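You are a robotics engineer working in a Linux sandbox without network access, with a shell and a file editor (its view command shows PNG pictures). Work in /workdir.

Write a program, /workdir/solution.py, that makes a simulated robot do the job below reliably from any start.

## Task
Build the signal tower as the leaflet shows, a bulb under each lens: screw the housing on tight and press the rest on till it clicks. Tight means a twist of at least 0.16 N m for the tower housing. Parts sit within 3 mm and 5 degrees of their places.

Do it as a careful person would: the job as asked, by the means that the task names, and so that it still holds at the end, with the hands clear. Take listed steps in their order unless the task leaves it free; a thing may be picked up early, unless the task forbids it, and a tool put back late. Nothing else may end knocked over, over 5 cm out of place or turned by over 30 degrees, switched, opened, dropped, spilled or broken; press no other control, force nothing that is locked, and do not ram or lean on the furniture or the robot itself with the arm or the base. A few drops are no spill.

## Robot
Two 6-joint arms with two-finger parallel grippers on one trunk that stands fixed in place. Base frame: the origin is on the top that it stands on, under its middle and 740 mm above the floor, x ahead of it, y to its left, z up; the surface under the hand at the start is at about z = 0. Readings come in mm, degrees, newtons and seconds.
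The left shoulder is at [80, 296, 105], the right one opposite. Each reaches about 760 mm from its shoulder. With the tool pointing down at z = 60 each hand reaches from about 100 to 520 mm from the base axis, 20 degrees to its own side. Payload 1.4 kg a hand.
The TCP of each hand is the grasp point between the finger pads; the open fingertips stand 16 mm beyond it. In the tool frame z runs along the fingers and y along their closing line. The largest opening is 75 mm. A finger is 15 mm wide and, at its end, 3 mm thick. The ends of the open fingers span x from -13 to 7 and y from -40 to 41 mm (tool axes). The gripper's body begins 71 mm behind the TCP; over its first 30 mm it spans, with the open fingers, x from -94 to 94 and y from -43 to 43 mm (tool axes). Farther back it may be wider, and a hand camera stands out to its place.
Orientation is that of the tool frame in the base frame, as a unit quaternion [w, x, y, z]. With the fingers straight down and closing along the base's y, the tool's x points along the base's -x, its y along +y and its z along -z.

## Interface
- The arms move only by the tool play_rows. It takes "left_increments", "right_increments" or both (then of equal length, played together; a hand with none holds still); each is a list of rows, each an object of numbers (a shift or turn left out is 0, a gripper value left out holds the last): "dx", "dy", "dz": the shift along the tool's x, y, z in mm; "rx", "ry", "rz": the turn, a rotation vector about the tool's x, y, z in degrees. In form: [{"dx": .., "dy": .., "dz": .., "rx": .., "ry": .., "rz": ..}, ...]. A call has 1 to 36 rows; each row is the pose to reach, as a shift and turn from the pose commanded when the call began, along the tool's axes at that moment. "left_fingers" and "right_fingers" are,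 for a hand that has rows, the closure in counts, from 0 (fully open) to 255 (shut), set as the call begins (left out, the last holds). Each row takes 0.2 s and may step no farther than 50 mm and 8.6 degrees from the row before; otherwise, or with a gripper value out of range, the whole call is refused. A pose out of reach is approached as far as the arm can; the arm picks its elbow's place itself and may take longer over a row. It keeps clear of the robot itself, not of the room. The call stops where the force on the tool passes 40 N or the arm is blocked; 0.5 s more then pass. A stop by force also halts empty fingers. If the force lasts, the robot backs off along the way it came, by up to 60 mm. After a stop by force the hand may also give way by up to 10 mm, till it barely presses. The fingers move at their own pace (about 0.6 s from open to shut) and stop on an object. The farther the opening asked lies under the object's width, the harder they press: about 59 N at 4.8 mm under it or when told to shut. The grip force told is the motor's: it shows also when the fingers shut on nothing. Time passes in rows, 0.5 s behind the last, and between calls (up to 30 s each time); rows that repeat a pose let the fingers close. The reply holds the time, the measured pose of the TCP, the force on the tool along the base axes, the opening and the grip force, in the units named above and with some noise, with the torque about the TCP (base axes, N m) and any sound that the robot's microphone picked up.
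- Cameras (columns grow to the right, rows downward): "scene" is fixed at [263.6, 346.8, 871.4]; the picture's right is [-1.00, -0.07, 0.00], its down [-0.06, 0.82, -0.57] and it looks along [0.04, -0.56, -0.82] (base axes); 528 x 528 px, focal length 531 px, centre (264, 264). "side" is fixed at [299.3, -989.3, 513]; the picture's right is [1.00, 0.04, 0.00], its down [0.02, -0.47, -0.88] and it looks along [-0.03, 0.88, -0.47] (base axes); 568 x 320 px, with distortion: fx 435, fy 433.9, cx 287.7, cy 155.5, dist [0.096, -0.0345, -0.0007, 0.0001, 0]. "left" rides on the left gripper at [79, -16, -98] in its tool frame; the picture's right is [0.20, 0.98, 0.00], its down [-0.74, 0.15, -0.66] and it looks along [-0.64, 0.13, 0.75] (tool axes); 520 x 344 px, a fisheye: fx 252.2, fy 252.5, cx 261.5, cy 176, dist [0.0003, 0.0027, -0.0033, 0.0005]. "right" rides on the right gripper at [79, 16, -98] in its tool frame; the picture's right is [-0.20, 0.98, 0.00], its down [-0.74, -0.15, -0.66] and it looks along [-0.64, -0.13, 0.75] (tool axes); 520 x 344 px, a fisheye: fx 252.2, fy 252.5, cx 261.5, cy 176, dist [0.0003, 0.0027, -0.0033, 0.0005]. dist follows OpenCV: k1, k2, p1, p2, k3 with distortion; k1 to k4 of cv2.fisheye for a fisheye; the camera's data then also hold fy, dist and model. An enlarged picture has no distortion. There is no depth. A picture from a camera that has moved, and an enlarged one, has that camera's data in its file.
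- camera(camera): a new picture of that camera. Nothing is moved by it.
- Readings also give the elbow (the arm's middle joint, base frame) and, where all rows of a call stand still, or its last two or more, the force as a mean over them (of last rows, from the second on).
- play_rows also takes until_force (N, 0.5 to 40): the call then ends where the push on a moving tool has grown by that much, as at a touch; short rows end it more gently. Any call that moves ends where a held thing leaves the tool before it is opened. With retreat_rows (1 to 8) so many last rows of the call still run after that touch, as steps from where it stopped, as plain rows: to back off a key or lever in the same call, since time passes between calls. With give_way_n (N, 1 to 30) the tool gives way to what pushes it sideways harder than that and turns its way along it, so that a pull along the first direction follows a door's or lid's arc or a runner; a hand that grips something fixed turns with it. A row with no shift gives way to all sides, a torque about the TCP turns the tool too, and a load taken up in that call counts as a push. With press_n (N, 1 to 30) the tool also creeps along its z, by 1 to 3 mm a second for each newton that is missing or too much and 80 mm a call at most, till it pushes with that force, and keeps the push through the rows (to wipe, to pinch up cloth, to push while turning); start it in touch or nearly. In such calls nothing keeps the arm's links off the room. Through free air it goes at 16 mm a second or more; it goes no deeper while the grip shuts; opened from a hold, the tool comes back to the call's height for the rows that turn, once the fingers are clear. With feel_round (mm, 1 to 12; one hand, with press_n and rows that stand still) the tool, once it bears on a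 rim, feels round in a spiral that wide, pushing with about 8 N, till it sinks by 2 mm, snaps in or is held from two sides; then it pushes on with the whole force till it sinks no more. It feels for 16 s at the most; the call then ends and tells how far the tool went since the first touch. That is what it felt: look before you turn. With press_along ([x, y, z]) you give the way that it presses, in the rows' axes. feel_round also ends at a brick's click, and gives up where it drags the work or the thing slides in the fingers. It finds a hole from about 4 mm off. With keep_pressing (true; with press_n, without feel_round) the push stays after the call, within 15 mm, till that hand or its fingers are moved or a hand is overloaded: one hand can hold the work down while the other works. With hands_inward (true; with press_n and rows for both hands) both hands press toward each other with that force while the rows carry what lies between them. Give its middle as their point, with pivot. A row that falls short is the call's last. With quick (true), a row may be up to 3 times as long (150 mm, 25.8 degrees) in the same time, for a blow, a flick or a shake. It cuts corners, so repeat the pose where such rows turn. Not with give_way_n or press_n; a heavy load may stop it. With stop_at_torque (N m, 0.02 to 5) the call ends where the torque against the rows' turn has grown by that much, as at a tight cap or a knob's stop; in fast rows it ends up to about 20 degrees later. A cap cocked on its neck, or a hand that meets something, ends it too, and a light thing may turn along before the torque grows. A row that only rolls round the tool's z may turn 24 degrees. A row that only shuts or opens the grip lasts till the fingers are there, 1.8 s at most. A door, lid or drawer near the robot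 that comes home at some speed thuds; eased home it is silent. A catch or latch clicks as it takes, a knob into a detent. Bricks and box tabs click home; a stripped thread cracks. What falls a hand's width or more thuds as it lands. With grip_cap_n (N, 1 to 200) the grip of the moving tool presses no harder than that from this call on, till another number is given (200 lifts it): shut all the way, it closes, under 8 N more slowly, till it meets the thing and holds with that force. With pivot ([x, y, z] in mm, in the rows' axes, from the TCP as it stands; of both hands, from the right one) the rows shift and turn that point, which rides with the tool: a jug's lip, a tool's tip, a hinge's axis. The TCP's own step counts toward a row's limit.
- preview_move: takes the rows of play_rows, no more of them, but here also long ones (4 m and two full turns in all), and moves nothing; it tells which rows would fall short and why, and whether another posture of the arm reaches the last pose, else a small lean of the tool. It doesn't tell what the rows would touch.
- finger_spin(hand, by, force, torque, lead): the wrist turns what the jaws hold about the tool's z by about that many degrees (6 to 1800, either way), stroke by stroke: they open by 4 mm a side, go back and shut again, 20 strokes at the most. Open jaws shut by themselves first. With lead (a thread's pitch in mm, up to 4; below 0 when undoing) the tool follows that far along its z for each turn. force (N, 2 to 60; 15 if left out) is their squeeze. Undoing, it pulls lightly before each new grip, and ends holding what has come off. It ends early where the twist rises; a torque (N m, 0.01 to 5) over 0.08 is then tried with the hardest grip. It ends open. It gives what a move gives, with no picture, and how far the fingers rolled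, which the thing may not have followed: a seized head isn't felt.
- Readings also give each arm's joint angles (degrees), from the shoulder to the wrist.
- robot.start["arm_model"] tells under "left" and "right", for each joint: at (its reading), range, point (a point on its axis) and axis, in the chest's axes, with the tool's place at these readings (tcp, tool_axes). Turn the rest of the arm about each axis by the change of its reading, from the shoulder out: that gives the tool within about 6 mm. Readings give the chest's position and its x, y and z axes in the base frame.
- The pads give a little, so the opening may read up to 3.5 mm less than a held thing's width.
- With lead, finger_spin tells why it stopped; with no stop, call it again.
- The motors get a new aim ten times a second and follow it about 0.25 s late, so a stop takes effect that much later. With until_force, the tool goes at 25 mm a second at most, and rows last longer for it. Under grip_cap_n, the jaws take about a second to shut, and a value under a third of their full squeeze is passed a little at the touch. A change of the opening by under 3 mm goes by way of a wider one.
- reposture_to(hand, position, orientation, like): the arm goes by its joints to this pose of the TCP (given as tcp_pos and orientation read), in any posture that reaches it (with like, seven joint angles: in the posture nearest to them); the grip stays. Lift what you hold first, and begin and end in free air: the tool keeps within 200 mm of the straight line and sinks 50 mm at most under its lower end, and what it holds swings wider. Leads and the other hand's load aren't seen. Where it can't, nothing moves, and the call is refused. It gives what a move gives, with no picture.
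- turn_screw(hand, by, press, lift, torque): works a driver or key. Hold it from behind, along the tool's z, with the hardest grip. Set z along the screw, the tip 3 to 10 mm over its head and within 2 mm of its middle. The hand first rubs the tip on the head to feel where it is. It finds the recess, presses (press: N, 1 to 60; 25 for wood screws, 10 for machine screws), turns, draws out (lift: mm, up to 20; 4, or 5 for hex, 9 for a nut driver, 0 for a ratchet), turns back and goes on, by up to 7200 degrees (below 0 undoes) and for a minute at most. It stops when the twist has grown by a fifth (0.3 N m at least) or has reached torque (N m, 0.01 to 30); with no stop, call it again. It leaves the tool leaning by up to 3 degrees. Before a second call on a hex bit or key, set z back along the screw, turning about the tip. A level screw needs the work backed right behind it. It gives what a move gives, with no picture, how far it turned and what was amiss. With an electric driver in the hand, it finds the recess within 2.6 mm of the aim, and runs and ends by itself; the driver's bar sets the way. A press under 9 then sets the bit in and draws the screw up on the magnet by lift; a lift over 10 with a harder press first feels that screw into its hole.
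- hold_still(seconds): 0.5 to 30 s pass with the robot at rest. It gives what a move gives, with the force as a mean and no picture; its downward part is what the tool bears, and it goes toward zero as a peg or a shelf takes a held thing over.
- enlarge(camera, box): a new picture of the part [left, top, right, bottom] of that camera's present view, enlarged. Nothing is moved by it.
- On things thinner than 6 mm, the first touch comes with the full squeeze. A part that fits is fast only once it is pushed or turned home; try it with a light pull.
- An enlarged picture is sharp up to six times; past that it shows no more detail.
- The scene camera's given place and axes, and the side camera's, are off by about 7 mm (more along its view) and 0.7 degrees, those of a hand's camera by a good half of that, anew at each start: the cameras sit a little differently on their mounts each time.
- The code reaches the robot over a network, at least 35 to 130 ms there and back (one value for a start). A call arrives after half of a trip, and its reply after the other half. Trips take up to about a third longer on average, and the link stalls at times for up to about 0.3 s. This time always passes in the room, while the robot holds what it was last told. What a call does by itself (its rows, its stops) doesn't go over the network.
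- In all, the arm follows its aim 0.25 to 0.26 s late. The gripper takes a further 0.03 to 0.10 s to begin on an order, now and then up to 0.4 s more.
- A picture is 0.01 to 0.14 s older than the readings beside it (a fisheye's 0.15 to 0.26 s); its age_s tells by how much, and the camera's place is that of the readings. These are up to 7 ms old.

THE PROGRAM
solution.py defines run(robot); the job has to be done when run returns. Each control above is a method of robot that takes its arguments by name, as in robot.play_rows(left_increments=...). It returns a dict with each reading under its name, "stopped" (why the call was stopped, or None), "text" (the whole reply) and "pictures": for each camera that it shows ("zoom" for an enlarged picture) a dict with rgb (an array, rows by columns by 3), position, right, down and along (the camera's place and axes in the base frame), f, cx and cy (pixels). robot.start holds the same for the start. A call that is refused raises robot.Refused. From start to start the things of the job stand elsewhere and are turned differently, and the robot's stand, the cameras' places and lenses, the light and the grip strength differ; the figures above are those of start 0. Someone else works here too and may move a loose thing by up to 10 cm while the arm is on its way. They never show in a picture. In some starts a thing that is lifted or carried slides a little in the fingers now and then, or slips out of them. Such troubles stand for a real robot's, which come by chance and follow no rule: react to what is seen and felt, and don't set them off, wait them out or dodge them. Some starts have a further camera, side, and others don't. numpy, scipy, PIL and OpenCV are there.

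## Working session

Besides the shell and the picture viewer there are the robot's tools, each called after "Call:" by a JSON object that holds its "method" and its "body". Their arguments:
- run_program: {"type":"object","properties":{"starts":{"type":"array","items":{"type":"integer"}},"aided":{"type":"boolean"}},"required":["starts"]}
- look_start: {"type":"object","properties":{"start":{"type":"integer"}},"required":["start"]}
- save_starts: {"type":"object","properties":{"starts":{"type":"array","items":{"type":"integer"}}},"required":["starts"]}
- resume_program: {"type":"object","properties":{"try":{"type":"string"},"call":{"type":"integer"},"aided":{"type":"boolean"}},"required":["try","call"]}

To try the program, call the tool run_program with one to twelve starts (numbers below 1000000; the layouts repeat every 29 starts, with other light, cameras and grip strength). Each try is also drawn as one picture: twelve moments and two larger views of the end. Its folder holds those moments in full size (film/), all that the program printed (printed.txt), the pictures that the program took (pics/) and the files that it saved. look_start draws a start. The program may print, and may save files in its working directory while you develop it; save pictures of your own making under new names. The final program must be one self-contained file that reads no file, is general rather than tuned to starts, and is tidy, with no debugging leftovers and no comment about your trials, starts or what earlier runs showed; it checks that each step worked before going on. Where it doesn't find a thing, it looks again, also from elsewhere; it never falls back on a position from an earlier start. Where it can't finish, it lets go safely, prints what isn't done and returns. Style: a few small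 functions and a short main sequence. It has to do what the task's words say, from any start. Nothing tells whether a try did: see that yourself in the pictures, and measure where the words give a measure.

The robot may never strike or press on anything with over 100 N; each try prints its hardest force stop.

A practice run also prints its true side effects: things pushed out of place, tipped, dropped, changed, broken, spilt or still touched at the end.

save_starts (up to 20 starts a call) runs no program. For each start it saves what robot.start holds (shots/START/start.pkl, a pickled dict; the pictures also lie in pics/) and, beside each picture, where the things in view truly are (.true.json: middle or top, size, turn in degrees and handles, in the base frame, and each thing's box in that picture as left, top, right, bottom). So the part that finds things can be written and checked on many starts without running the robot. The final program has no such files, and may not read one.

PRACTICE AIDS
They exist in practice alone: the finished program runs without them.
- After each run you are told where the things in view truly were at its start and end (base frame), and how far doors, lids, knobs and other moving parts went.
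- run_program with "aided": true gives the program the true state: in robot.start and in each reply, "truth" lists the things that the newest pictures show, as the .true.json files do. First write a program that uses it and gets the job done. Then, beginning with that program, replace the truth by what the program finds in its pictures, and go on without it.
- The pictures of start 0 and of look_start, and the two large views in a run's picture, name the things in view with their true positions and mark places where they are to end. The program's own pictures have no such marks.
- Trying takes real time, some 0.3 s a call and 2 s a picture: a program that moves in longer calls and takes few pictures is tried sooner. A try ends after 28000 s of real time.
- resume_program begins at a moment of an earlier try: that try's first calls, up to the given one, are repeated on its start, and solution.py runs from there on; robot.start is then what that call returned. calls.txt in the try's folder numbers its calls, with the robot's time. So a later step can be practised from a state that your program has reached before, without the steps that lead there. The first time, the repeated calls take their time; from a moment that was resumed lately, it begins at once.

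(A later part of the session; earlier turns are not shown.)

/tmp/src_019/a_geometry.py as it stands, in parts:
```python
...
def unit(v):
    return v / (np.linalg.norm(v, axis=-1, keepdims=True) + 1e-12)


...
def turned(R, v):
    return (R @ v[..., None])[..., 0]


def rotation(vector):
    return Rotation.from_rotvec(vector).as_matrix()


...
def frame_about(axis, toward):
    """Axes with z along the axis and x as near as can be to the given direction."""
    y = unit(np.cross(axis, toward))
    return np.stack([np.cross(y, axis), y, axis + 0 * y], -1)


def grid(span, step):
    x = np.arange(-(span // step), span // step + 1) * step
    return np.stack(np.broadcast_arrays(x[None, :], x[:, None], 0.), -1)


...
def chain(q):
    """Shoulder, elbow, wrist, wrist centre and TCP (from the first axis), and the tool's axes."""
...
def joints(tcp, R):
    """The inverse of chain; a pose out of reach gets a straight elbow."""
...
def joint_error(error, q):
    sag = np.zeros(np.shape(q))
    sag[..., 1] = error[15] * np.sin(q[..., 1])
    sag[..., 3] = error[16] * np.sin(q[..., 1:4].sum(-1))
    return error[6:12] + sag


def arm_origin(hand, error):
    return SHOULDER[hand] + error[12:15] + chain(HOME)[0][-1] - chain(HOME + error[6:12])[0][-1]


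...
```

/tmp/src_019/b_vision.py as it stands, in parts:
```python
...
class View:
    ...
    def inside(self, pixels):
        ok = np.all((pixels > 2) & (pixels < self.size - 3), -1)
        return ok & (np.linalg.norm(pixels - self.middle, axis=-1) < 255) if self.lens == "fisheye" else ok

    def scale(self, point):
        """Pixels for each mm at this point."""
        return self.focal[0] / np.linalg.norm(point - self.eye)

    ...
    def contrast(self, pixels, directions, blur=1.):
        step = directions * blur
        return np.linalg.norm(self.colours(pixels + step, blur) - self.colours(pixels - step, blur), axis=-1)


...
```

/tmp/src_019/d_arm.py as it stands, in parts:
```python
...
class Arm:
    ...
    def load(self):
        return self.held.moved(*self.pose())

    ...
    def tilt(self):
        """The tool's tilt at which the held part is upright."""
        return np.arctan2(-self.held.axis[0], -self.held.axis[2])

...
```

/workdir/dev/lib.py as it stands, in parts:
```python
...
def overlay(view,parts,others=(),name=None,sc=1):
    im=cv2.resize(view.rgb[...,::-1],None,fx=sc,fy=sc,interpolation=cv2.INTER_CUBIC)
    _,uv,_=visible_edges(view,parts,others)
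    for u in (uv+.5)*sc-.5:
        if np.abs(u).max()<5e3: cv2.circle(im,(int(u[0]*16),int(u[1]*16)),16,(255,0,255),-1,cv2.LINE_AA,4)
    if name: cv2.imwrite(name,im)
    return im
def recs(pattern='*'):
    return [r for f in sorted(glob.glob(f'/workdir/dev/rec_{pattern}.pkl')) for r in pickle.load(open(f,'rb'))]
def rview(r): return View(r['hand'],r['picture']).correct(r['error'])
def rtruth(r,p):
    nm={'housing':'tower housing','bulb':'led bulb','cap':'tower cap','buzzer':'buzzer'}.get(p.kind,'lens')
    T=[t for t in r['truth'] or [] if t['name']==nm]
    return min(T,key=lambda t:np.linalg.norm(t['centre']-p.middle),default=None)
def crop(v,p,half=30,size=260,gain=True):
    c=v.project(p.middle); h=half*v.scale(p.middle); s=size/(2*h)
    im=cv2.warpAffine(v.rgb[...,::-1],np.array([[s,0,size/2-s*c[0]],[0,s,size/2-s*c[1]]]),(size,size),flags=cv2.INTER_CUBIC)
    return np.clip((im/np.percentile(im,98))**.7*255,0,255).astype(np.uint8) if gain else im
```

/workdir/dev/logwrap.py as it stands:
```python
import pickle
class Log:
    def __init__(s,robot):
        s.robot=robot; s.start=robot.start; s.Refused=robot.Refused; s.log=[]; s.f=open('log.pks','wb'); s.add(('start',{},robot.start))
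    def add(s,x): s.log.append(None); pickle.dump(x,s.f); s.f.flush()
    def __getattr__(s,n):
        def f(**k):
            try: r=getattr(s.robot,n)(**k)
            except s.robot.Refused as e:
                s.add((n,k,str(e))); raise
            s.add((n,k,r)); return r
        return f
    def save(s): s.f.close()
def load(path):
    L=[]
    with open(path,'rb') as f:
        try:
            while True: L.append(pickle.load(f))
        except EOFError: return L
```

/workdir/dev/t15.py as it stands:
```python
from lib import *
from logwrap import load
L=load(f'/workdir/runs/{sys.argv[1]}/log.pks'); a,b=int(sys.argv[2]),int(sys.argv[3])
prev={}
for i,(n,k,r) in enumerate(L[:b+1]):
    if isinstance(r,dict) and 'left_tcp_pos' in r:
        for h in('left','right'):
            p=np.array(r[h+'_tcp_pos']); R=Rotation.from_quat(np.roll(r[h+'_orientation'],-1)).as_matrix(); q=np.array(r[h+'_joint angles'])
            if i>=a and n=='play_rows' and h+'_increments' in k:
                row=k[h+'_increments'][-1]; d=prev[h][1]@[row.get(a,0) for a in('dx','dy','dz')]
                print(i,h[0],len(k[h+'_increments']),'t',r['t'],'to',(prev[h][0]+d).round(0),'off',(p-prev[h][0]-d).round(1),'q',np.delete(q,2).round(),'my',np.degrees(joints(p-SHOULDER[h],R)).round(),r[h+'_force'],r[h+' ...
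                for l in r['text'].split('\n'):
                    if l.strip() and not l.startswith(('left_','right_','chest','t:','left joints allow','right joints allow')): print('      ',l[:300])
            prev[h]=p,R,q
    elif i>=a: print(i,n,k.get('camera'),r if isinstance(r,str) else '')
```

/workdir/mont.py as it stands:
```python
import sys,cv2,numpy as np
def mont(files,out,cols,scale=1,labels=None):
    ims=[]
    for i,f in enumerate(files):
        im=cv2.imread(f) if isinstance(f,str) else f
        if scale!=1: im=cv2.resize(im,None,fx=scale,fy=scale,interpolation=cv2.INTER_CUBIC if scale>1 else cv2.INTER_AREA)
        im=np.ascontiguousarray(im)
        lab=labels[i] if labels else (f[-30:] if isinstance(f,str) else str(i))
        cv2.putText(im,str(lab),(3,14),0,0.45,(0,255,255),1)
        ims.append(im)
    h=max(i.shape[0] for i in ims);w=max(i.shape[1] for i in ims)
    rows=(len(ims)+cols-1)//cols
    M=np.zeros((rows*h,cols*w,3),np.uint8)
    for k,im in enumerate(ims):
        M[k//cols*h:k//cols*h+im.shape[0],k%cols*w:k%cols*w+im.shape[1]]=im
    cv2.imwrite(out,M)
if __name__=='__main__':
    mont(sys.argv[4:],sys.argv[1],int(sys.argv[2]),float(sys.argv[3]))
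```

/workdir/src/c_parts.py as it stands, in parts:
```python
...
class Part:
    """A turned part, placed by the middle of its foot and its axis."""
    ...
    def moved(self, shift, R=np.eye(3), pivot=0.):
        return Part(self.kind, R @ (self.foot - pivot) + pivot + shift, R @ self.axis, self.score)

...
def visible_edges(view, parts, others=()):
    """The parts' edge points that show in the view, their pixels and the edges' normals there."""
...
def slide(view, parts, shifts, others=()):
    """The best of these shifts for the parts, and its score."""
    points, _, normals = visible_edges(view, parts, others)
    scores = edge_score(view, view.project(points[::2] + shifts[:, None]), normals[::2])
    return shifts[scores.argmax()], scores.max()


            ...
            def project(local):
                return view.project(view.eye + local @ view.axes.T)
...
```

```bash
cd /workdir/dev; cat > t29.py <<'E'
from lib import *
R=recs(); ims=[];lab=[]
for run,ids in (('2',(367,372,377)),('2',(255,259,263)),('3',(17,21,26)),('6',(49,53,57))):
    for r in R:
        if r['run'][-1]==run and min(abs(r['i']-i) for i in ids)<=(1 if r['what']=='sight' else 0):
            v=rview(r); p=Part(*r['before']); p=p.moved(*r['pose']) if r['what']=='held' else p
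            best=max((fit(v,[p.moved(d+slide(v,[p.moved(d)],grid(15,1).reshape(-1,3))[0])],20,3) for d in np.arange(-10,11,5)[:,None]*UP),key=lambda t:t[1])
            t=rtruth(r,p)
            print(run,r['i'],r['what'],p.foot,'seen',best[0][0].foot,round(best[1],2),'true',t['centre'],t['tilt'],'tcp',r['pose'][0],r['picture'].get('age_s'), np.degrees(r['error'][6:12]).round(1))
            v.rgb=np.clip((v.rgb/np.percentile(v.rgb,97))**.6*255,0,255).astype(np.uint8)
            ims.append(overlay(v,[p])[60:460,60:460]); lab.append(f"{run}:{r['i']}")
mont(ims,'/workdir/v/a.png',3,.9,lab)
E
python3 t29.py
```

```text
2 367 sight [ 178.21 -171.52    0.  ] seen [ 176.83 -167.56    3.24] 0.85 true [179.0, -169.0, 21.0] 0 tcp [ 173.91 -165.     76.82] 0.17 [ 0.3  0.2 -0.1 -1.8 -3.1 -1.1]
2 372 sight [ 178.27 -170.77    0.  ] seen [ 172.42 -165.98    4.3 ] 0.58 true [179.0, -169.0, 21.0] 0 tcp [ 176.01 -166.17   28.55] 0.186 [ 0.3  0.3 -0.2 -1.8 -3.  -1.1]
2 377 held [ 182.62 -174.99   40.84] seen [ 187.34 -175.98   40.09] 0.52 true [180.0, -169.0, 61.0] 1 tcp [ 179.02 -170.36   68.87] 0.18 [ 0.3  0.3 -0.2 -1.8 -3.  -1.1]
2 255 sight [ 77.46 150.86   0.  ] seen [ 74.72 146.71   8.01] 0.65 true [79.0, 150.0, 13.0] 0 tcp [ 77.54 145.02  62.04] 0.215 [-0.1  0.5  0.7 -3.6  1.8 -1.4]
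2 259 sight [ 76.06 152.65   0.  ] seen [ 75.1  146.29   6.93] 0.59 true [79.0, 150.0, 13.0] 0 tcp [ 76.11 147.16  28.18] 0.2 [-0.   0.4  0.8 -3.5  1.9 -1.5]
2 263 held [ 76.08 155.59  28.34] seen [ 79.23 147.66  35.32] 0.55 true [82.0, 150.0, 41.0] 5 tcp [ 76.76 149.94  56.98] 0.205 [-0.   0.4  0.8 -3.5  1.9 -1.5]
3 16 sight [ 216.55 -111.81    0.  ] seen [ 218.33 -116.34    6.17] 0.75 true [216.0, -110.0, 21.0] 0 tcp [ 211.9  -107.9    80.65] 0.207 [ 0.1 -0.2 -0.2 -6.3  1.5 -0.9]
3 21 sight [ 216.33 -112.45    0.  ] seen [ 213.59 -110.      6.04] 0.73 true [216.0, -110.0, 21.0] 0 tcp [ 215.97 -106.71   27.62] 0.203 [-0.4 -0.4 -0.  -5.9  1.  -1.3]
3 26 held [ 218.28 -113.18   42.48] seen [ 215.99 -109.47   48.07] 0.71 true [218.0, -110.0, 63.0] 1 tcp [ 215.93 -109.05   71.01] 0.2 [-0.4 -0.4 -0.  -5.9  1.  -1.3]
6 49 sight [ 157.88 -153.48    0.  ] seen [ 155.02 -151.36    7.46] 0.77 true [157.0, -150.0, 21.0] 0 tcp [ 154.28 -147.19   75.65] 0.223 [-0.2 -0.3 -0.1 -2.  -1.7 -1.5]
6 53 sight [ 157.54 -153.6     0.  ] seen [ 154.12 -150.01    4.22] 0.71 true [157.0, -150.0, 21.0] 0 tcp [ 157.48 -149.22   27.96] 0.239 [-0.1  0.1 -0.1 -2.1 -1.8 -1.5]
6 57 held [ 159.28 -155.46   40.6 ] seen [ 157.54 -148.35   44.93] 0.7 true [160.0, -149.0, 60.0] 1 tcp [ 158.11 -152.45   69.85] 0.211 [-0.1  0.1 -0.1 -2.1 -1.8 -1.5]
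```

View /workdir/v/a.png

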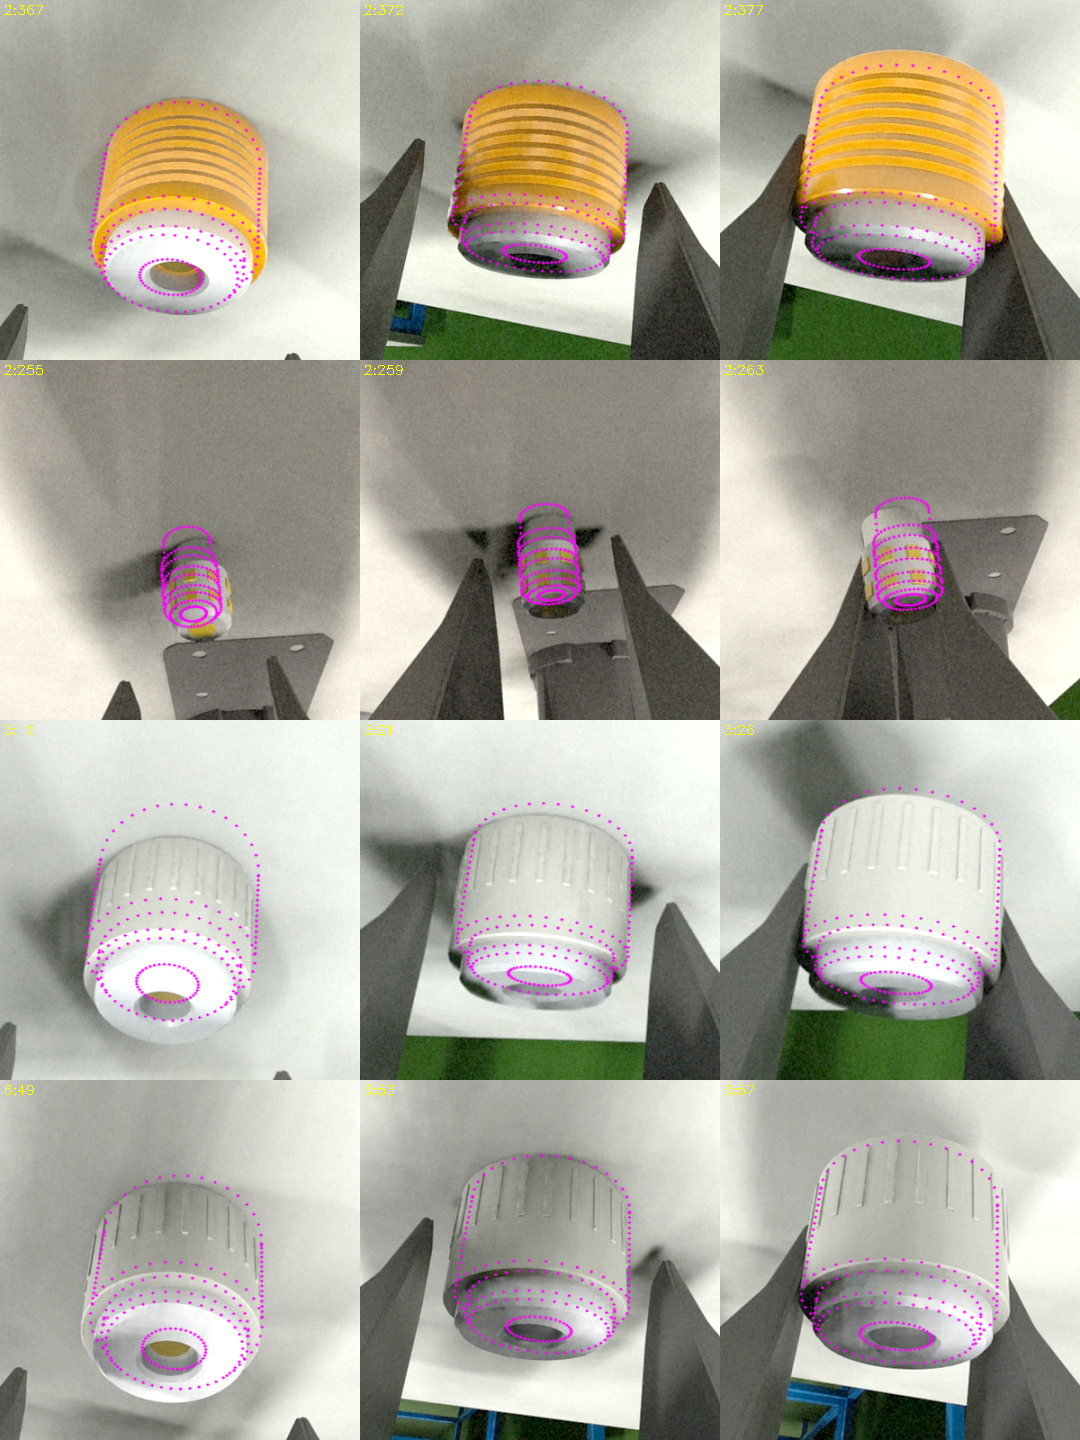

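```bash
cd /workdir/dev; cat > t30.py <<'E'
from lib import *
# camera-relative sightings with truth
out=[]
for r in recs():
    v=rview(r)
    if r['what']=='sight':
        p=Part(*r['before']); o=[Part(*x) for x in r['others']]
        if p.kind=='base' or o: continue
        t=rtruth(r,p)
        if t is None or t['tilt']>1 or np.linalg.norm(t['centre']-p.middle)>12: continue
        ray=unit(p.middle-v.eye); F=frame_about(ray,UP)
        b,s=max((fit(v,[p.moved(d*ray+slide(v,[p.moved(d*ray)],grid(12,1).reshape(-1,3)@F.T)[0])],20,5) for d in (-8,0,8)),key=lambda t:t[1])
        p=b[0]; load=False
    else:
        top=[Part(*o) for o in r['others']]
        if not top or 'press_n' in r['prev'][1] or top[-1].kind in('base',) : continue
        h=Part(*r['after']).moved(*r['pose'])
        sh=slide(v,top,grid(6,1).reshape(-1,3),[h])[0]
        b,s=fit(v,[t.moved(sh) for t in top],10,3,[h]); p=max(b[::-1],key=lambda p:p.radius*(p.kind!='base')); t=rtruth(r,p); load=True
        if t is None or np.linalg.norm(t['centre']-p.middle)>12: continue
    if s<(.55 if p.kind=='bulb' else .68): continue
    c=np.array(t['centre'],float)
    c[2]=p.height/2 if not load else {'housing':28.5,'blue':62.5,'green':96.5,'orange':130.5,'red':164.5,'buzzer':193.5}[p.kind]
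    out.append(dict(run=r['run'],i=r['i'],hand=r['hand'],told=v.told,local=(p.middle-v.eye)@v.axes,axis=p.axis@v.axes,true=c,kind=p.kind,load=load,error=r['error'],tc=t['centre']))
pickle.dump(out,open('cal.pkl','wb')); print(Counter((o['run'][-1],o['hand']) for o in out))
print(sorted({(o['kind'],o['tc'][2]) for o in out}))
E
time python3 t30.py
cat > t31.py <<'E'
from lib import *
O=pickle.load(open('cal.pkl','rb'))
groups={}
for o in O: groups.setdefault((o['run'][-1],o['hand']),[]).append(o)
def model(name,x,place,axes,extra):
    e=x[:17]*ARM_SPREAD; y=x[17:]
    R=axes@MOUNT[name][1].T; q=joints(place-R@MOUNT[name][0]-SHOULDER[name],R)
    dq=joint_error(e,q); tilt=np.eye(3); k=0
    if 'scale' in extra: dq=dq+(q-HOME)*y[k:k+6]*.015; k+=6
    if 'elbow' in extra: dq[:,2]+=y[k]*.01*np.sin(q[:,1]+q[:,2]); k+=1
    if 'tilt' in extra: tilt=rotation(np.r_[y[k:k+2]*.012,0]); k+=2
    if 'ecc' in extra: dq=dq+np.sin(q)*y[k:k+6]*.01+np.cos(q)*y[k+6:k+12]*.01; k+=12
    pts,R=chain(q+dq); R=tilt@R; home=chain(HOME)[0][-1]
    place=arm_origin(name,e)+(pts[-1]-home)@tilt.T+home+R@MOUNT[name][0]; axes=R@MOUNT[name][1]
    return place+axes@e[:3],axes@rotation(e[3:6]),q
N={'scale':6,'elbow':1,'tilt':2,'ecc':12}
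for extra in ((),('tilt',),('scale',),('elbow',),('ecc',),('tilt','scale'),('tilt','elbow')):
    line=[]
    for key,G in groups.items():
        if len(G)<12: continue
        place,axes=np.array([o['told'][0] for o in G]),np.array([o['told'][1] for o in G]); loc=np.array([o['local'] for o in G]); ax=np.array([o['axis'] for o in G]); tr=np.array([o['true'] for o in G])
        wa=np.array([.3 if o['kind']=='bulb' else 1 for o in G])
        def res(x):
            e,A,q=model(key[1],x,place,axes,extra)
            return e+turned(A,loc)-tr,np.degrees(turned(A,ax)[:,:2]),q
        f=lambda x: np.r_[x,(res(x)[0]/1.2).ravel(),(res(x)[1]*wa[:,None]/.8).ravel()]
        s=least_squares(f,np.zeros(17+sum(N[e] for e in extra)),loss='soft_l1')
        m,a,q=res(s.x)
        line.append(f"{key[0]}{key[1][0]} {s.cost:.0f} {np.sqrt((m**2).sum(1).mean()):.1f}/{np.linalg.norm(m,axis=1).max():.1f}"+(f" {np.degrees(s.x[17:19]*.012).round(1)}" if extra==('tilt',) else ''))
    print(extra,' | '.join(line))
E
time python3 t31.py
```

```text
Counter({('2', 'left'): 53, ('3', 'left'): 51, ('8', 'left'): 50, ('4', 'right'): 43, ('0', 'right'): 26, ('2', 'right'): 16, ('0', 'left'): 7, ('7', 'left'): 7, ('6', 'left'): 3})
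[('blue', 21.0), ('blue', 63.0), ('bulb', 13.0), ('buzzer', 16.0), ('buzzer', 195.0), ('cap', 10.0), ('green', 21.0), ('green', 97.0), ('housing', 21.0), ('housing', 29.0), ('orange', 21.0), ('orange', 131.0), ('red', 21.0), ('red', 166.0)]
() 0r 28 2.1/8.4 | 2r 28 2.6/5.1 | 2l 69 2.1/7.1 | 3l 53 2.4/10.3 | 4r 29 1.5/7.3 | 8l 40 1.7/8.1
('tilt',) 0r 26 1.9/8.1 [-0.1 -0.5] | 2r 13 1.2/2.5 [-0.5 -1. ] | 2l 37 1.5/7.5 [ 0.6 -0.7] | 3l 46 2.2/8.7 [ 0.2 -0.6] | 4r 29 1.5/7.3 [-0.  -0.1] | 8l 36 1.6/8.2 [ 0.  -0.6]
('scale',) 0r 27 2.0/8.1 | 2r 25 2.5/7.7 | 2l 65 2.1/6.8 | 3l 50 2.3/9.9 | 4r 27 1.5/7.2 | 8l 39 1.7/8.1
('elbow',) 0r 28 2.1/8.4 | 2r 28 2.6/5.1 | 2l 68 2.1/7.0 | 3l 53 2.4/10.3 | 4r 29 1.5/7.3 | 8l 40 1.7/8.1
('ecc',) 0r 27 2.0/8.1 | 2r 24 2.5/7.8 | 2l 64 2.1/6.7 | 3l 50 2.3/9.3 | 4r 27 1.5/7.2 | 8l 39 1.7/8.1
('tilt', 'scale') 0r 25 1.9/7.9 | 2r 13 1.2/2.6 | 2l 37 1.5/7.5 | 3l 44 2.1/8.5 | 4r 27 1.5/7.2 | 8l 35 1.6/8.1
('tilt', 'elbow') 0r 26 1.9/8.1 | 2r 13 1.2/2.5 | 2l 37 1.5/7.5 | 3l 46 2.2/8.7 | 4r 29 1.5/7.3 | 8l 36 1.6/8.2
real	0m31.028s
user	0m29.596s
sys	0m1.484s

real	0m18.002s
user	0m18.102s
sys	0m0.052s
```

```bash
cd /workdir/dev; python3 - <<'E'
s=open('t31.py').read()
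s=s.replace("for extra in ((),('tilt',),('scale',),('elbow',),('ecc',),('tilt','scale'),('tilt','elbow')):","for extra in (('tilt',),):")
s=s.replace("        line.append(","""        print(key,(s.x[:17]).round(1))
        for o,mm,aa,qq in zip(G,m,a,q):
            if np.linalg.norm(mm)>2.8: print('   ',o['i'],o['kind'],o['load'],mm.round(1),aa.round(1),np.degrees(qq).round())
        for k in ('bulb','housing','lens','buzzer','cap'):
            for ld in (0,1):
                I=[i for i,o in enumerate(G) if (o['kind'] if o['kind'] not in HUES else 'lens')==k and o['load']==ld]
                e,A,_=model(key[1],s.x,place,axes,extra); ray=unit(turned(A,loc))
                if I: print('      range',k,ld,len(I),np.median(dot(m,ray)[I]).round(1),np.std(dot(m,ray)[I]).round(1),'axis',np.sqrt((a[I]**2).sum(1).mean()).round(1))
        line.append(""")
open('t32.py','w').write(s)
E
python3 t32.py
```

```text
('0', 'right') [-0.1  0.3  0.2  0.9 -0.2 -0.1  0.1  0.3 -0.7 -0.4 -0.2  0.5 -0.3  0.2 -0.1  0.6  0.1]
    62 housing False [0.3 0.4 8.1] [ 0.7 -0.2] [ 43.   4.  97.  81.   1. -79.]
      range bulb 0 4 0.0 0.8 axis 0.5
      range housing 0 3 0.5 3.6 axis 0.5
      range housing 1 7 -1.0 0.5 axis 1.4
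      range lens 0 4 0.8 0.7 axis 0.3
      range lens 1 8 0.5 0.3 axis 0.5
('2', 'right') [ 0.3 -0.5 -3.2 -0.1  0.1 -0.  -0.2  0.1  0.1 -0.6  0.5 -0.5 -0.6  0.7 -0.   0.4  0.2]
      range bulb 0 4 -0.0 0.5 axis 0.9
      range housing 0 1 0.5 0.0 axis 0.4
      range lens 1 11 -0.2 1.0 axis 0.6
('2', 'left') [ 0.  -0.3 -0.9 -0.2 -0.1 -0.2  0.7 -0.2  0.5 -0.5 -1.1 -0.7 -0.  -0.8 -0.3  0.6  0.2]
    131 housing False [0.  0.4 7.5] [-0.4 -0.8] [-32.  12.  87.  83.   3. -81.]
    169 housing True [-1.1  1.3  2.8] [-2.4  1.1] [-41.  -5. 108.  50.   4.   1.]
      range bulb 0 8 -0.5 0.9 axis 0.9
      range housing 0 2 -3.3 3.1 axis 0.6
      range housing 1 5 -1.3 0.7 axis 1.5
      range lens 0 8 0.4 0.2 axis 0.2
      range lens 1 23 0.2 0.4 axis 0.2
      range buzzer 0 2 1.4 0.1 axis 0.2
      range buzzer 1 3 -0.1 0.7 axis 1.1
      range cap 0 2 0.8 1.2 axis 0.5
('3', 'left') [ 0.3  0.3 -0.8 -0.  -0.1 -0.2 -0.2  0.5  0.2 -1.6  0.4 -0.3  0.3  0.2 -0.3  0.1  0.2]
    64 housing False [-0.2 -0.4  8.1] [ 0.8 -0.1] [ -8.  13.  86.  87.  -1. -86.]
    237 bulb False [4.2 0.6 0.6] [-2.4  0.1] [-6. 45. 55. 51. -3.  4.]
    252 red False [ 1.4 -0.2 -8.6] [1.3 0.4] [16. 58. 21. 72.  2. -2.]
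      range bulb 0 10 0.7 2.1 axis 1.3
      range housing 0 3 -0.5 3.3 axis 0.5
      range housing 1 4 -1.4 0.4 axis 0.9
      range lens 0 7 0.8 1.9 axis 0.6
      range lens 1 27 -0.1 0.5 axis 0.3
('4', 'right') [-0.4  1.3  1.3  1.  -0.1  0.   0.3 -1.  -0.3  0.3 -0.6  0.1 -0.5 -0.2 -0.5  1.7  0.6]
    106 housing False [-0.4  0.4  7.3] [-0.1  0.1] [ 25.   8.  92.  79.   1. -84.]
    159 housing True [-2.1  0.1  3. ] [-2.5 -0.7] [ 16.  -9. 111.  49.   3.  -3.]
      range bulb 0 20 -0.2 0.7 axis 1.0
      range housing 0 3 -0.1 3.0 axis 0.2
      range housing 1 6 -0.6 1.1 axis 1.1
      range lens 0 6 0.7 0.7 axis 0.2
      range lens 1 8 0.6 0.2 axis 0.5
('8', 'left') [ 0.   0.  -2.  -0.5 -0.3 -0.2  0.5  0.4  0.2 -0.2 -0.4  0.4  0.   0.  -0.3  0.6  0.2]
    63 housing False [-0.3 -0.3  8.2] [-0.1 -0.7] [ -8.   7.  92.  81.   1. -89.]
      range bulb 0 8 -0.0 1.0 axis 1.4
      range housing 0 3 0.4 3.7 axis 0.5
      range housing 1 4 -1.4 0.3 axis 1.0
      range lens 0 8 0.5 0.4 axis 0.3
      range lens 1 17 0.0 0.5 axis 0.3
      range buzzer 0 2 0.4 0.2 axis 0.1
      range buzzer 1 4 -0.2 0.4 axis 1.2
      range cap 0 4 1.0 1.3 axis 0.5
('tilt',) 0r 26 1.9/8.1 [-0.1 -0.5] | 2r 13 1.2/2.5 [-0.5 -1. ] | 2l 37 1.5/7.5 [ 0.6 -0.7] | 3l 46 2.2/8.7 [ 0.2 -0.6] | 4r 29 1.5/7.3 [-0.  -0.1] | 8l 36 1.6/8.2 [ 0.  -0.6]
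```

```bash
cd /workdir/dev; cat > t33.py <<'E'
from lib import *
R=[r for r in recs('019_start2') if r['i'] in (21,22,25,27,32,39)]
ims=[];lab=[];anchor=None
for r in R:
    v=rview(r); tcp,Rm=r['pose']
    if r['what']=='held':
        anchor=anchor or Part(*r['before']); p=anchor.moved(tcp,Rm)
    else: p=Part(*r['before'])
    o=[Part(*x) for x in r['others']]
    ray=unit(p.middle-v.eye); F=frame_about(ray,UP)
    res=[fit(v,[p.moved(d*ray+slide(v,[p.moved(d*ray)],grid(12,.7).reshape(-1,3)@F.T,o)[0])],6,2,o) for d in (-8,-4,0,4,8)]
    print(r['i'],[(round(s,2),((b[0].foot-p.foot)@Rm).round(1)) for b,s in res],rtruth(r,p)['centre']-p.middle,rtruth(r,p)['tilt'])
    b,s=max(res,key=lambda t:t[1])
    v.rgb=np.clip((v.rgb/np.percentile(v.rgb,97))**.6*255,0,255).astype(np.uint8)
    ims.append(overlay(v,b,o)); lab.append(r['i'])
mont(ims,'/workdir/v/a.png',3,1,lab)
E
python3 t33.py
```

```text
22 [(np.float32(0.41), array([ 5.2, -0.1, -5. ])), (np.float32(0.48), array([ 4.5,  0.3, -4.2])), (np.float32(0.73), array([-0.2,  0.4,  0.1])), (np.float32(0.72), array([-0.2,  0.3,  0.1])), (np.float32(0.57), array([-4.1, -0.3,  3.5]))] [1.   0.94 0.5 ] 0
25 [(np.float32(0.41), array([ 5.7, -3.1, -5.5])), (np.float32(0.42), array([ 3.1, -5.2, -2.7])), (np.float32(0.63), array([-0.4, -2.8,  0.1])), (np.float32(0.62), array([-1.5, -3.5,  1.1])), (np.float32(0.6), array([-4.3, -3.3,  3.6]))] [ 0.5  -1.76 -0.43] 1
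27 [(np.float32(0.47), array([ 6.8, -2.9, -5.9])), (np.float32(0.44), array([ 5. , -2.9, -4.3])), (np.float32(0.73), array([-0.8, -3.2,  0.9])), (np.float32(0.73), array([-0.8, -3.2,  0.9])), (np.float32(0.72), array([-0.8, -3.2,  0.9]))] [ 5.97 -1.93 -4.15] 2
32 [(np.float32(0.48), array([ 6.4, -2.9, -6. ])), (np.float32(0.48), array([ 3.4, -3.9, -2.7])), (np.float32(0.72), array([-0.7, -3.4,  0.6])), (np.float32(0.72), array([-0.7, -3.4,  0.6])), (np.float32(0.65), array([-4. , -5.1,  3.9]))] [ 6.56 -3.53 -2.5 ] 6
39 [(np.float32(0.42), array([ 3.2, -3.4, -7. ])), (np.float32(0.41), array([ 1.3, -2.8, -5.6])), (np.float32(0.7), array([-0.8, -3.3,  0.9])), (np.float32(0.69), array([-0.8, -3.3,  1. ])), (np.float32(0.69), array([-0.8, -3.3,  1. ]))] [ 7.08 -2.37 -2.09] 7
```

View /workdir/v/a.png

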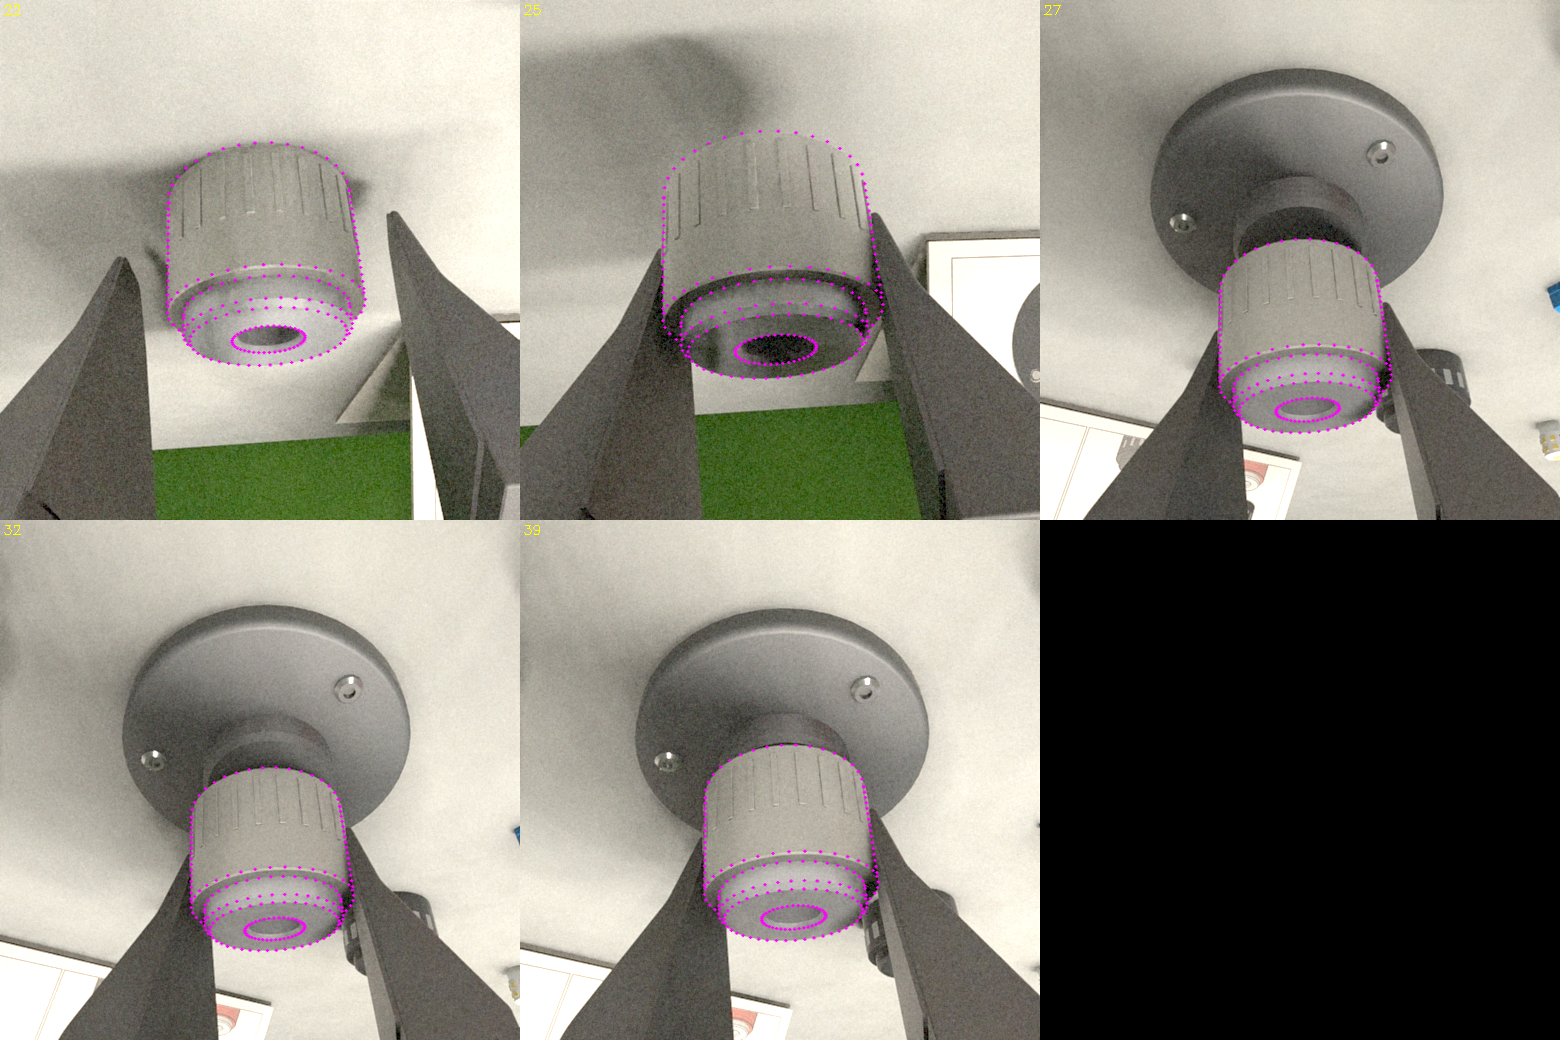

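```bash
cd /workdir/dev; cat > t34.py <<'E'
from lib import *
import time
def escore(view,pixels,normals,blur):
    across, along = view.contrast(pixels, normals,blur), view.contrast(pixels, normals[..., ::-1] * [1, -1],blur)
    return np.mean(across ** 2 / (across ** 2 + 4 * along ** 2 + .002) * view.inside(pixels), -1)
def locate(view,parts,span,lean,others=(),step=1.,k=.5,rng=(-.6,0,.6),top=1):
    axes=frame_about(unit(parts[-1].middle-view.eye),UP)
    points,_,normals=visible_edges(view,parts,others); res=[]
    for d in rng:
        shifts=(grid(span,step).reshape(-1,3)+d*span*UP)@axes.T
        sc=escore(view,view.project(points[::2]+shifts[:,None]),normals[::2],max(1,k*step*view.scale(parts[-1].middle)))
        res.append((sc.max(),shifts[sc.argmax()]))
    res.sort(key=lambda t:-t[0])
    return max((fit(view,[p.moved(s) for p in parts],10,lean,others) for _,s in res[:top]),key=lambda t:t[1])
if __name__=='__main__':
    cases=[];anchor=None
    for n,r in enumerate(recs()):
        v=rview(r); o=[Part(*x) for x in r['others']]
        if r['what']=='sight':
            anchor=None; p=Part(*r['before'])
        else:
            anchor=anchor or Part(*r['before']); p=anchor.moved(*r['pose'])
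        if n%2: continue
        b,s=locate(v,[p],13,2,o,.7,.3,(-.8,-.4,0,.4,.8),5)
        cases.append((r['what'],r,[(x.kind,x.foot,x.axis) for x in b],r['others'],s))
        if r['what']=='held' and o and n%4==0:
            t,s=locate(v,o,9,1,b,.7,.3,(-.8,0,.8),3); cases.append(('tower',r,[(x.kind,x.foot,x.axis) for x in t],[(x.kind,x.foot,x.axis) for x in b],s))
    pickle.dump(cases,open('cases.pkl','wb'))
    for w in('sight','held','tower'):
        for k in('bulb','housing','cap','buzzer','base','blue','green'):
            s=[c[4] for c in cases if c[0]==w and c[2][-1][0]==k]
            if s: print(w,k,len(s),np.percentile(s,[0,10,50]).round(2))
    print([(c[0],c[1]['run'][-1],c[1]['i'],c[2][-1][0],round(float(c[4]),2)) for c in cases if c[4]<.5])
E
time python3 t34.py
cat > t35.py <<'E'
from t34 import *
C=[c for c in pickle.load(open('cases.pkl','rb')) if c[4]>.5]
V=[rview(c[1]) for c in C]
for kw in eval(sys.argv[1]):
    rs=np.random.RandomState(0); bad=Counter(); t=time.time(); err=[]
    for c,v in zip(C,V):
        b=[Part(*x) for x in c[2]]; o=[Part(*x) for x in c[3]]
        d=np.clip(rs.randn(3)*4,-7,7); Rr=rotation(rs.randn(3)*.02)
        q,s=locate(v,[p.moved(d,Rr,b[-1].middle) for p in b],10,2,o,**kw); v.blurred={}
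        e=np.linalg.norm(q[-1].middle-b[-1].middle); err.append(e)
        if e>2: bad[c[0],b[-1].kind]+=1
    print(kw,len(C),sum(bad.values()),dict(bad),np.percentile(err,[50,90,99]).round(1),round((time.time()-t)/len(C),2),flush=True)
E
python3 t35.py "[dict(step=1,k=0,rng=(0,)),dict(step=1,k=.5,rng=(0,)),dict(step=1,k=.3)]" > o1.txt & python3 t35.py "[dict(step=1,k=.5),dict(step=1,k=.3,top=3)]"; wait; cat o1.txt
```

```text
sight bulb 31 [0.28 0.57 0.64]
sight housing 9 [0.67 0.72 0.76]
sight cap 3 [0.71 0.73 0.79]
sight buzzer 2 [0.79 0.8  0.82]
sight base 12 [0.85 0.86 0.89]
sight blue 5 [0.78 0.78 0.81]
sight green 5 [0.79 0.79 0.83]
held bulb 72 [0.49 0.51 0.55]
held housing 28 [0.63 0.68 0.72]
held cap 8 [0.54 0.54 0.72]
held buzzer 6 [0.65 0.66 0.68]
held blue 12 [0.7  0.7  0.75]
held green 13 [0.74 0.74 0.78]
tower bulb 15 [0.65 0.71 0.87]
tower housing 7 [0.72 0.74 0.79]
tower buzzer 3 [0.75 0.76 0.78]
tower base 11 [0.46 0.57 0.64]
tower blue 5 [0.79 0.8  0.84]
tower green 15 [0.62 0.7  0.81]
[('tower', '2', 53, 'base', 0.46), ('sight', '2', 317, 'bulb', 0.32), ('held', '3', 157, 'bulb', 0.49), ('sight', '3', 273, 'red', 0.3), ('sight', '3', 293, 'red', 0.3), ('sight', '6', 98, 'bulb', 0.28)]
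{'step': 1, 'k': 0.5} 283 22 {('sight', 'base'): 6, ('held', 'bulb'): 4, ('tower', 'green'): 2, ('tower', 'base'): 3, ('tower', 'red'): 1, ('held', 'green'): 1, ('tower', 'bulb'): 2, ('held', 'cap'): 3} [ 0.1  1.5 12.2] 0.08
{'step': 1, 'k': 0.3, 'top': 3} 283 11 {('tower', 'base'): 2, ('tower', 'red'): 1, ('tower', 'bulb'): 2, ('sight', 'base'): 1, ('sight', 'bulb'): 2, ('held', 'cap'): 3} [0.1 0.9 5.5] 0.16
{'step': 1, 'k': 0, 'rng': (0,)} 283 37 {('tower', 'base'): 5, ('sight', 'base'): 4, ('held', 'blue'): 2, ('held', 'green'): 1, ('tower', 'green'): 3, ('held', 'housing'): 3, ('sight', 'green'): 1, ('held', 'bulb'): 3, ('sight', 'red'): 1, ('held', 'red'): 1, ('sight', 'buzzer'): 1, ('tower', 'red'): 2, ('held', 'cap'): 2, ('tower', 'bulb'): 3, ('held', 'orange'): 2, ('sight', 'bulb'): 1, ('sight', 'blue'): 1, ('sight', 'cap'): 1} [0.2 3.7 9.8] 0.06
{'step': 1, 'k': 0.5, 'rng': (0,)} 283 33 {('tower', 'base'): 4, ('sight', 'base'): 5, ('held', 'bulb'): 5, ('held', 'blue'): 2, ('held', 'green'): 1, ('tower', 'green'): 3, ('held', 'housing'): 2, ('held', 'red'): 1, ('tower', 'red'): 1, ('held', 'cap'): 2, ('sight', 'housing'): 1, ('tower', 'bulb'): 2, ('held', 'orange'): 1, ('sight', 'bulb'): 1, ('sight', 'blue'): 1, ('sight', 'cap'): 1} [ 0.2  2.4 11.4] 0.07
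{'step': 1, 'k': 0.3} 283 22 {('sight', 'base'): 4, ('held', 'bulb'): 4, ('tower', 'bulb'): 3, ('tower', 'green'): 1, ('tower', 'base'): 3, ('held', 'buzzer'): 1, ('tower', 'red'): 1, ('held', 'green'): 1, ('held', 'housing'): 1, ('sight', 'bulb'): 1, ('held', 'cap'): 2} [0.1 1.4 9.3] 0.08
real	1m22.041s
user	1m20.094s
sys	0m6.882s
```

```bash
cd /workdir/dev; sed -i 's/def locate(view,parts,span,lean,others=(),step=1.,k=.5,rng=(-.6,0,.6),top=1):/def locate(view,parts,span,lean,others=(),step=1.,k=.5,rng=(-.6,0,.6),top=1,reaches=(2.5, 1.8, 1.2, .8, .6, .6),loose=10):/; s/return max((fit(view,\[p.moved(s) for p in parts\],10,lean,others)/return max((fit(view,[p.moved(s) for p in parts],loose,lean,others,reaches)/' t34.py
python3 t35.py "[dict(step=1,k=.3,rng=(-.8,-.4,0,.4,.8),top=5),dict(step=1,k=.3,top=3,loose=30),dict(step=1.25,k=.3,top=3,loose=30,reaches=(2.5,1.8,1.8,1.2,1.2,.8,.6,.6))]" > o1.txt & python3 t35.py "[dict(step=1,k=.3,rng=(-.8,-.4,0,.4,.8),top=5,reaches=(1.5,1.2,1,.8,.6,.6)),dict(step=1,k=0,rng=(-.8,-.4,0,.4,.8),top=5)]"; wait; cat o1.txt
```

```text
{'step': 1, 'k': 0.3, 'rng': (-0.8, -0.4, 0, 0.4, 0.8), 'top': 5, 'reaches': (1.5, 1.2, 1, 0.8, 0.6, 0.6)} 283 11 {('tower', 'base'): 3, ('sight', 'base'): 3, ('held', 'bulb'): 1, ('tower', 'red'): 1, ('tower', 'bulb'): 1, ('held', 'cap'): 2} [0.1 1.2 6.2] 0.24
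{'step': 1, 'k': 0, 'rng': (-0.8, -0.4, 0, 0.4, 0.8), 'top': 5} 283 11 {('sight', 'base'): 4, ('tower', 'base'): 3, ('held', 'bulb'): 1, ('tower', 'bulb'): 1, ('held', 'cap'): 2} [0.1 0.9 4.5] 0.21
{'step': 1, 'k': 0.3, 'rng': (-0.8, -0.4, 0, 0.4, 0.8), 'top': 5} 283 10 {('sight', 'base'): 4, ('tower', 'base'): 3, ('tower', 'bulb'): 1, ('held', 'cap'): 2} [0.1 0.9 4.5] 0.23
{'step': 1, 'k': 0.3, 'top': 3, 'loose': 30} 283 11 {('tower', 'base'): 2, ('held', 'bulb'): 1, ('tower', 'red'): 1, ('tower', 'bulb'): 2, ('sight', 'base'): 1, ('sight', 'bulb'): 1, ('held', 'cap'): 3} [0.1 0.9 5.5] 0.13
{'step': 1.25, 'k': 0.3, 'top': 3, 'loose': 30, 'reaches': (2.5, 1.8, 1.8, 1.2, 1.2, 0.8, 0.6, 0.6)} 283 16 {('held', 'bulb'): 3, ('tower', 'base'): 3, ('tower', 'red'): 1, ('sight', 'base'): 4, ('sight', 'bulb'): 1, ('tower', 'bulb'): 1, ('held', 'cap'): 3} [0.1 0.8 8.4] 0.15
```

```bash
cd /workdir; sed -n '/== cap/,$p' runs/019_start8/out.txt | cut -c1-120; sed -n '/== cap/,$p' runs/019_start2/out.txt | cut -c1-120; cd dev; python3 t15.py 019_start8 232 243 | cut -c1-250; cat > t36.py <<'E'
from t34 import *
R=[r for r in recs('019_start8') if r['what']=='held' and r['before'][0]=='cap']
ims=[];lab=[]
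for r in R:
    v=rview(r); p=Part(*r['after']).moved(*r['pose']); t=rtruth(r,p)
    ims.append(crop(v,p,45,300)); lab.append(f"{r['i']} {t['centre']} {t['tilt']}")
mont(ims[:15],'/workdir/v/a.png',5,1,lab)
E
python3 t36.py
```

```text
== cap t 972 call 226
ferry cap [644.78 470.93   0.  ] [630. 420.   0.] left 42
  sight cap [ 2.94 -0.28 -0.61] 0.82
  sight cap [-3.67 -2.49 -0.07] 0.57
  held [ 7.1  -1.98 12.28] [-0.74  0.04 -0.67] 0.51 48.3
  held [ 7.15 -2.21 11.07] [-0.71  0.06 -0.7 ] 0.53 48.3
take cap [632.49 419.22   0.  ] left 35 -4.9
  sight cap [ 5.97  6.72 -0.48] 0.78
  sight cap [ 1.42  0.28 -1.15] 0.73
  held [-5.16 -1.52  8.04] [-0.74  0.   -0.67] 0.46 48.9
  held [-4.24 -1.48 11.62] [-0.75  0.02 -0.66] 0.44 48.9
  tower [-0.21  0.88 -0.99] [ 0.02 -0.    1.  ] 0.65
  held [ 4.65 -0.57 14.49] [-0.67 -0.01 -0.74] 0.56 48.9
  tower [-0.95 -0.91 -0.64] [ 0.02 -0.01  1.  ] 0.71
  miss [-0.68 -2.25  1.17] 7.9
  held [ 3.08  0.78 17.33] [-0.66 -0.02 -0.75] 0.7 48.9
  tower [-1.   -0.32 -0.36] [ 0. -0.  1.] 0.76
  miss [-4.49 -1.56  3.87] 1.5
  held [ 2.48  0.67 17.62] [-0.66 -0.01 -0.75] 0.73 48.9
  tower [-0.8  -0.13 -0.06] [0.01 0.   1.  ] 0.79
  miss [3.32 1.13 4.1 ] 1.4
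  held [ 2.81  0.92 17.54] [-0.66 -0.01 -0.75] 0.72 48.9
  tower [-0.55  0.8   0.12] [0.01 0.   1.  ] 0.81
  miss [3.5  0.82 1.25] 0.8
  pressed  [-3.0, 1.3, 9.1] [ 2.04 -0.37 -0.2 ]
  held [ 3.15  0.76 17.42] [-0.66 -0.01 -0.75] 0.7 48.9
  tower [-0.28  0.08 -0.62] [0.01 0.   1.  ] 0.8
  stuck cap [ 1.77 -0.54  0.29] 264
  pressed heard: snap [-2.6, 2.5, 3.7] [ 0.43 -1.45 -1.03]
  held [ 2.72  0.84 17.3 ] [-0.68 -0.01 -0.73] 0.72 48.9
  tower [-1.   -1.25  0.42] [ 0.01 -0.01  1.  ] 0.85
  snapped cap [ 1.38 -0.01 -1.07] 266
checkpoint 11 call 268
The tower is built.
== cap t 1942 call 450
take cap [260.4  446.14   0.  ] left 35 -5.3
  sight cap [ 1.48  0.44 -2.44] 0.77
  sight cap [ 0.77 -3.55 -0.46] 0.46
  held [ 2.71  0.47 24.  ] [-0.6  0.  -0.8] 0.73 48.5
  held [ 2.31 -0.45 23.36] [-0.59  0.   -0.81] 0.78 48.5
  tower [1.28 1.81 0.18] [0.02 0.   1.  ] 0.78
  held [ 2.75 -0.59 23.07] [-0.59  0.   -0.81] 0.76 48.5
  tower [0.75 0.88 0.38] [0.01 0.   1.  ] 0.75
  miss [ 1.13  0.67 -0.79] 0.4
  held [ 2.4  -0.81 22.98] [-0.59  0.01 -0.81] 0.76 48.5
  tower [1.17 1.46 0.67] [ 0.02 -0.    1.  ] 0.81
  miss [0.22 0.02 0.97] 0.3
  pressed  [-3.3, 1.5, 9.0] [3.71 0.4  0.26]
  held [ 2.66 -0.89 22.95] [-0.59  0.   -0.81] 0.75 48.5
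  tower [ 1.89  1.1  -0.34] [ 0.02 -0.01  1.  ] 0.79
  stuck cap [ 1.01 -0.41  0.48] 468
  pressed heard: snap [-1.3, 0.7, 0.4] [2.6  0.5  0.16]
  held [ 3.16 -0.61 22.48] [-0.62  0.01 -0.78] 0.74 48.5
  tower [1.75 0.93 0.23] [ 0.02 -0.01  1.  ] 0.84
  snapped cap [-0.03  0.37 -0.  ] 470
checkpoint 11 call 472
The tower is built.
232 l 3 t 453.2 to [641. 466.  17.] off [ 2.1  1.3 -0.6] q [-14.  53.  60.  26. 102.  13.] my [ 14.  53.  46.  40.  12. -13.] [2.1, 0.7, 3.0] 71.7
233 l 3 t 454.4 to [641. 466.  17.] off [ 1.3  1.3 -0.2] q [-14.  53.  60.  26. 102.  13.] my [ 14.  53.  46.  40.  12. -13.] [0.0, -0.8, 0.2] 71.7
234 l 3 t 455.8 to [642. 467.  16.] off [-1.   1.  -0.4] q [-14.  53.  60.  26. 102.  13.] my [ 14.  53.  46.  40.  12. -13.] [0.7, 0.7, -0.1] 48.3
235 l 4 t 457.1 to [641. 468.  48.] off [-3.3 -1.5 -3.9] q [-14.  52.  55.  33. 102.  13.] my [ 14.  52.  42.  46.  12. -13.] [-0.1, 0.0, -1.0] 48.3
236 enlarge left 
237 l 7 t 460.3 to [629. 421.  39.] off [-0.6 -0.1  3.3] q [-10.  41.  79.  13. 100.   7.] my [10. 41. 65. 27. 10. -7.] [0.1, -0.2, 0.6] 48.3
238 enlarge left 
239 l 4 t 461.9 to [630. 421.  19.] off [ 0.6 -1.8  1.4] q [ -9.  44.  77.  14. 101.   6.] my [ 9. 44. 63. 28. 11. -6.] [-0.4, 0.2, 0.1] 48.3
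240 l 8 t 464.1 to [630. 420.  20.] off [ 1.7  1.1 -5.2] q [ -9.  45.  78.  12. 101.   6.] my [ 9. 45. 64. 26. 11. -6.] [-1.7, -0.7, 1.3] 48.3
241 l 3 t 465.4 to [632. 421.  15.] off [0.2 0.7 0.9] q [ -9.  45.  77.  13. 101.   6.] my [ 9. 45. 63. 27. 11. -6.] [-2.4, -0.7, 0.7] 72.3
242 l 4 t 466.8 to [633. 421.  48.] off [-1.2  1.  -5.5] q [ -9.  43.  73.  19. 101.   6.] my [ 9. 43. 59. 33. 11. -6.] [-0.7, 0.9, -0.4] 72.3
243 l 7 t 469.8 to [629. 419.  49.] off [ 1.2 -0.8  4.5] q [-12.  52.  51.  42.  90.  -0.] my [12. 52. 37. 56.  0.  0.] [-1.7, -0.8, 0.4] 72.3
```

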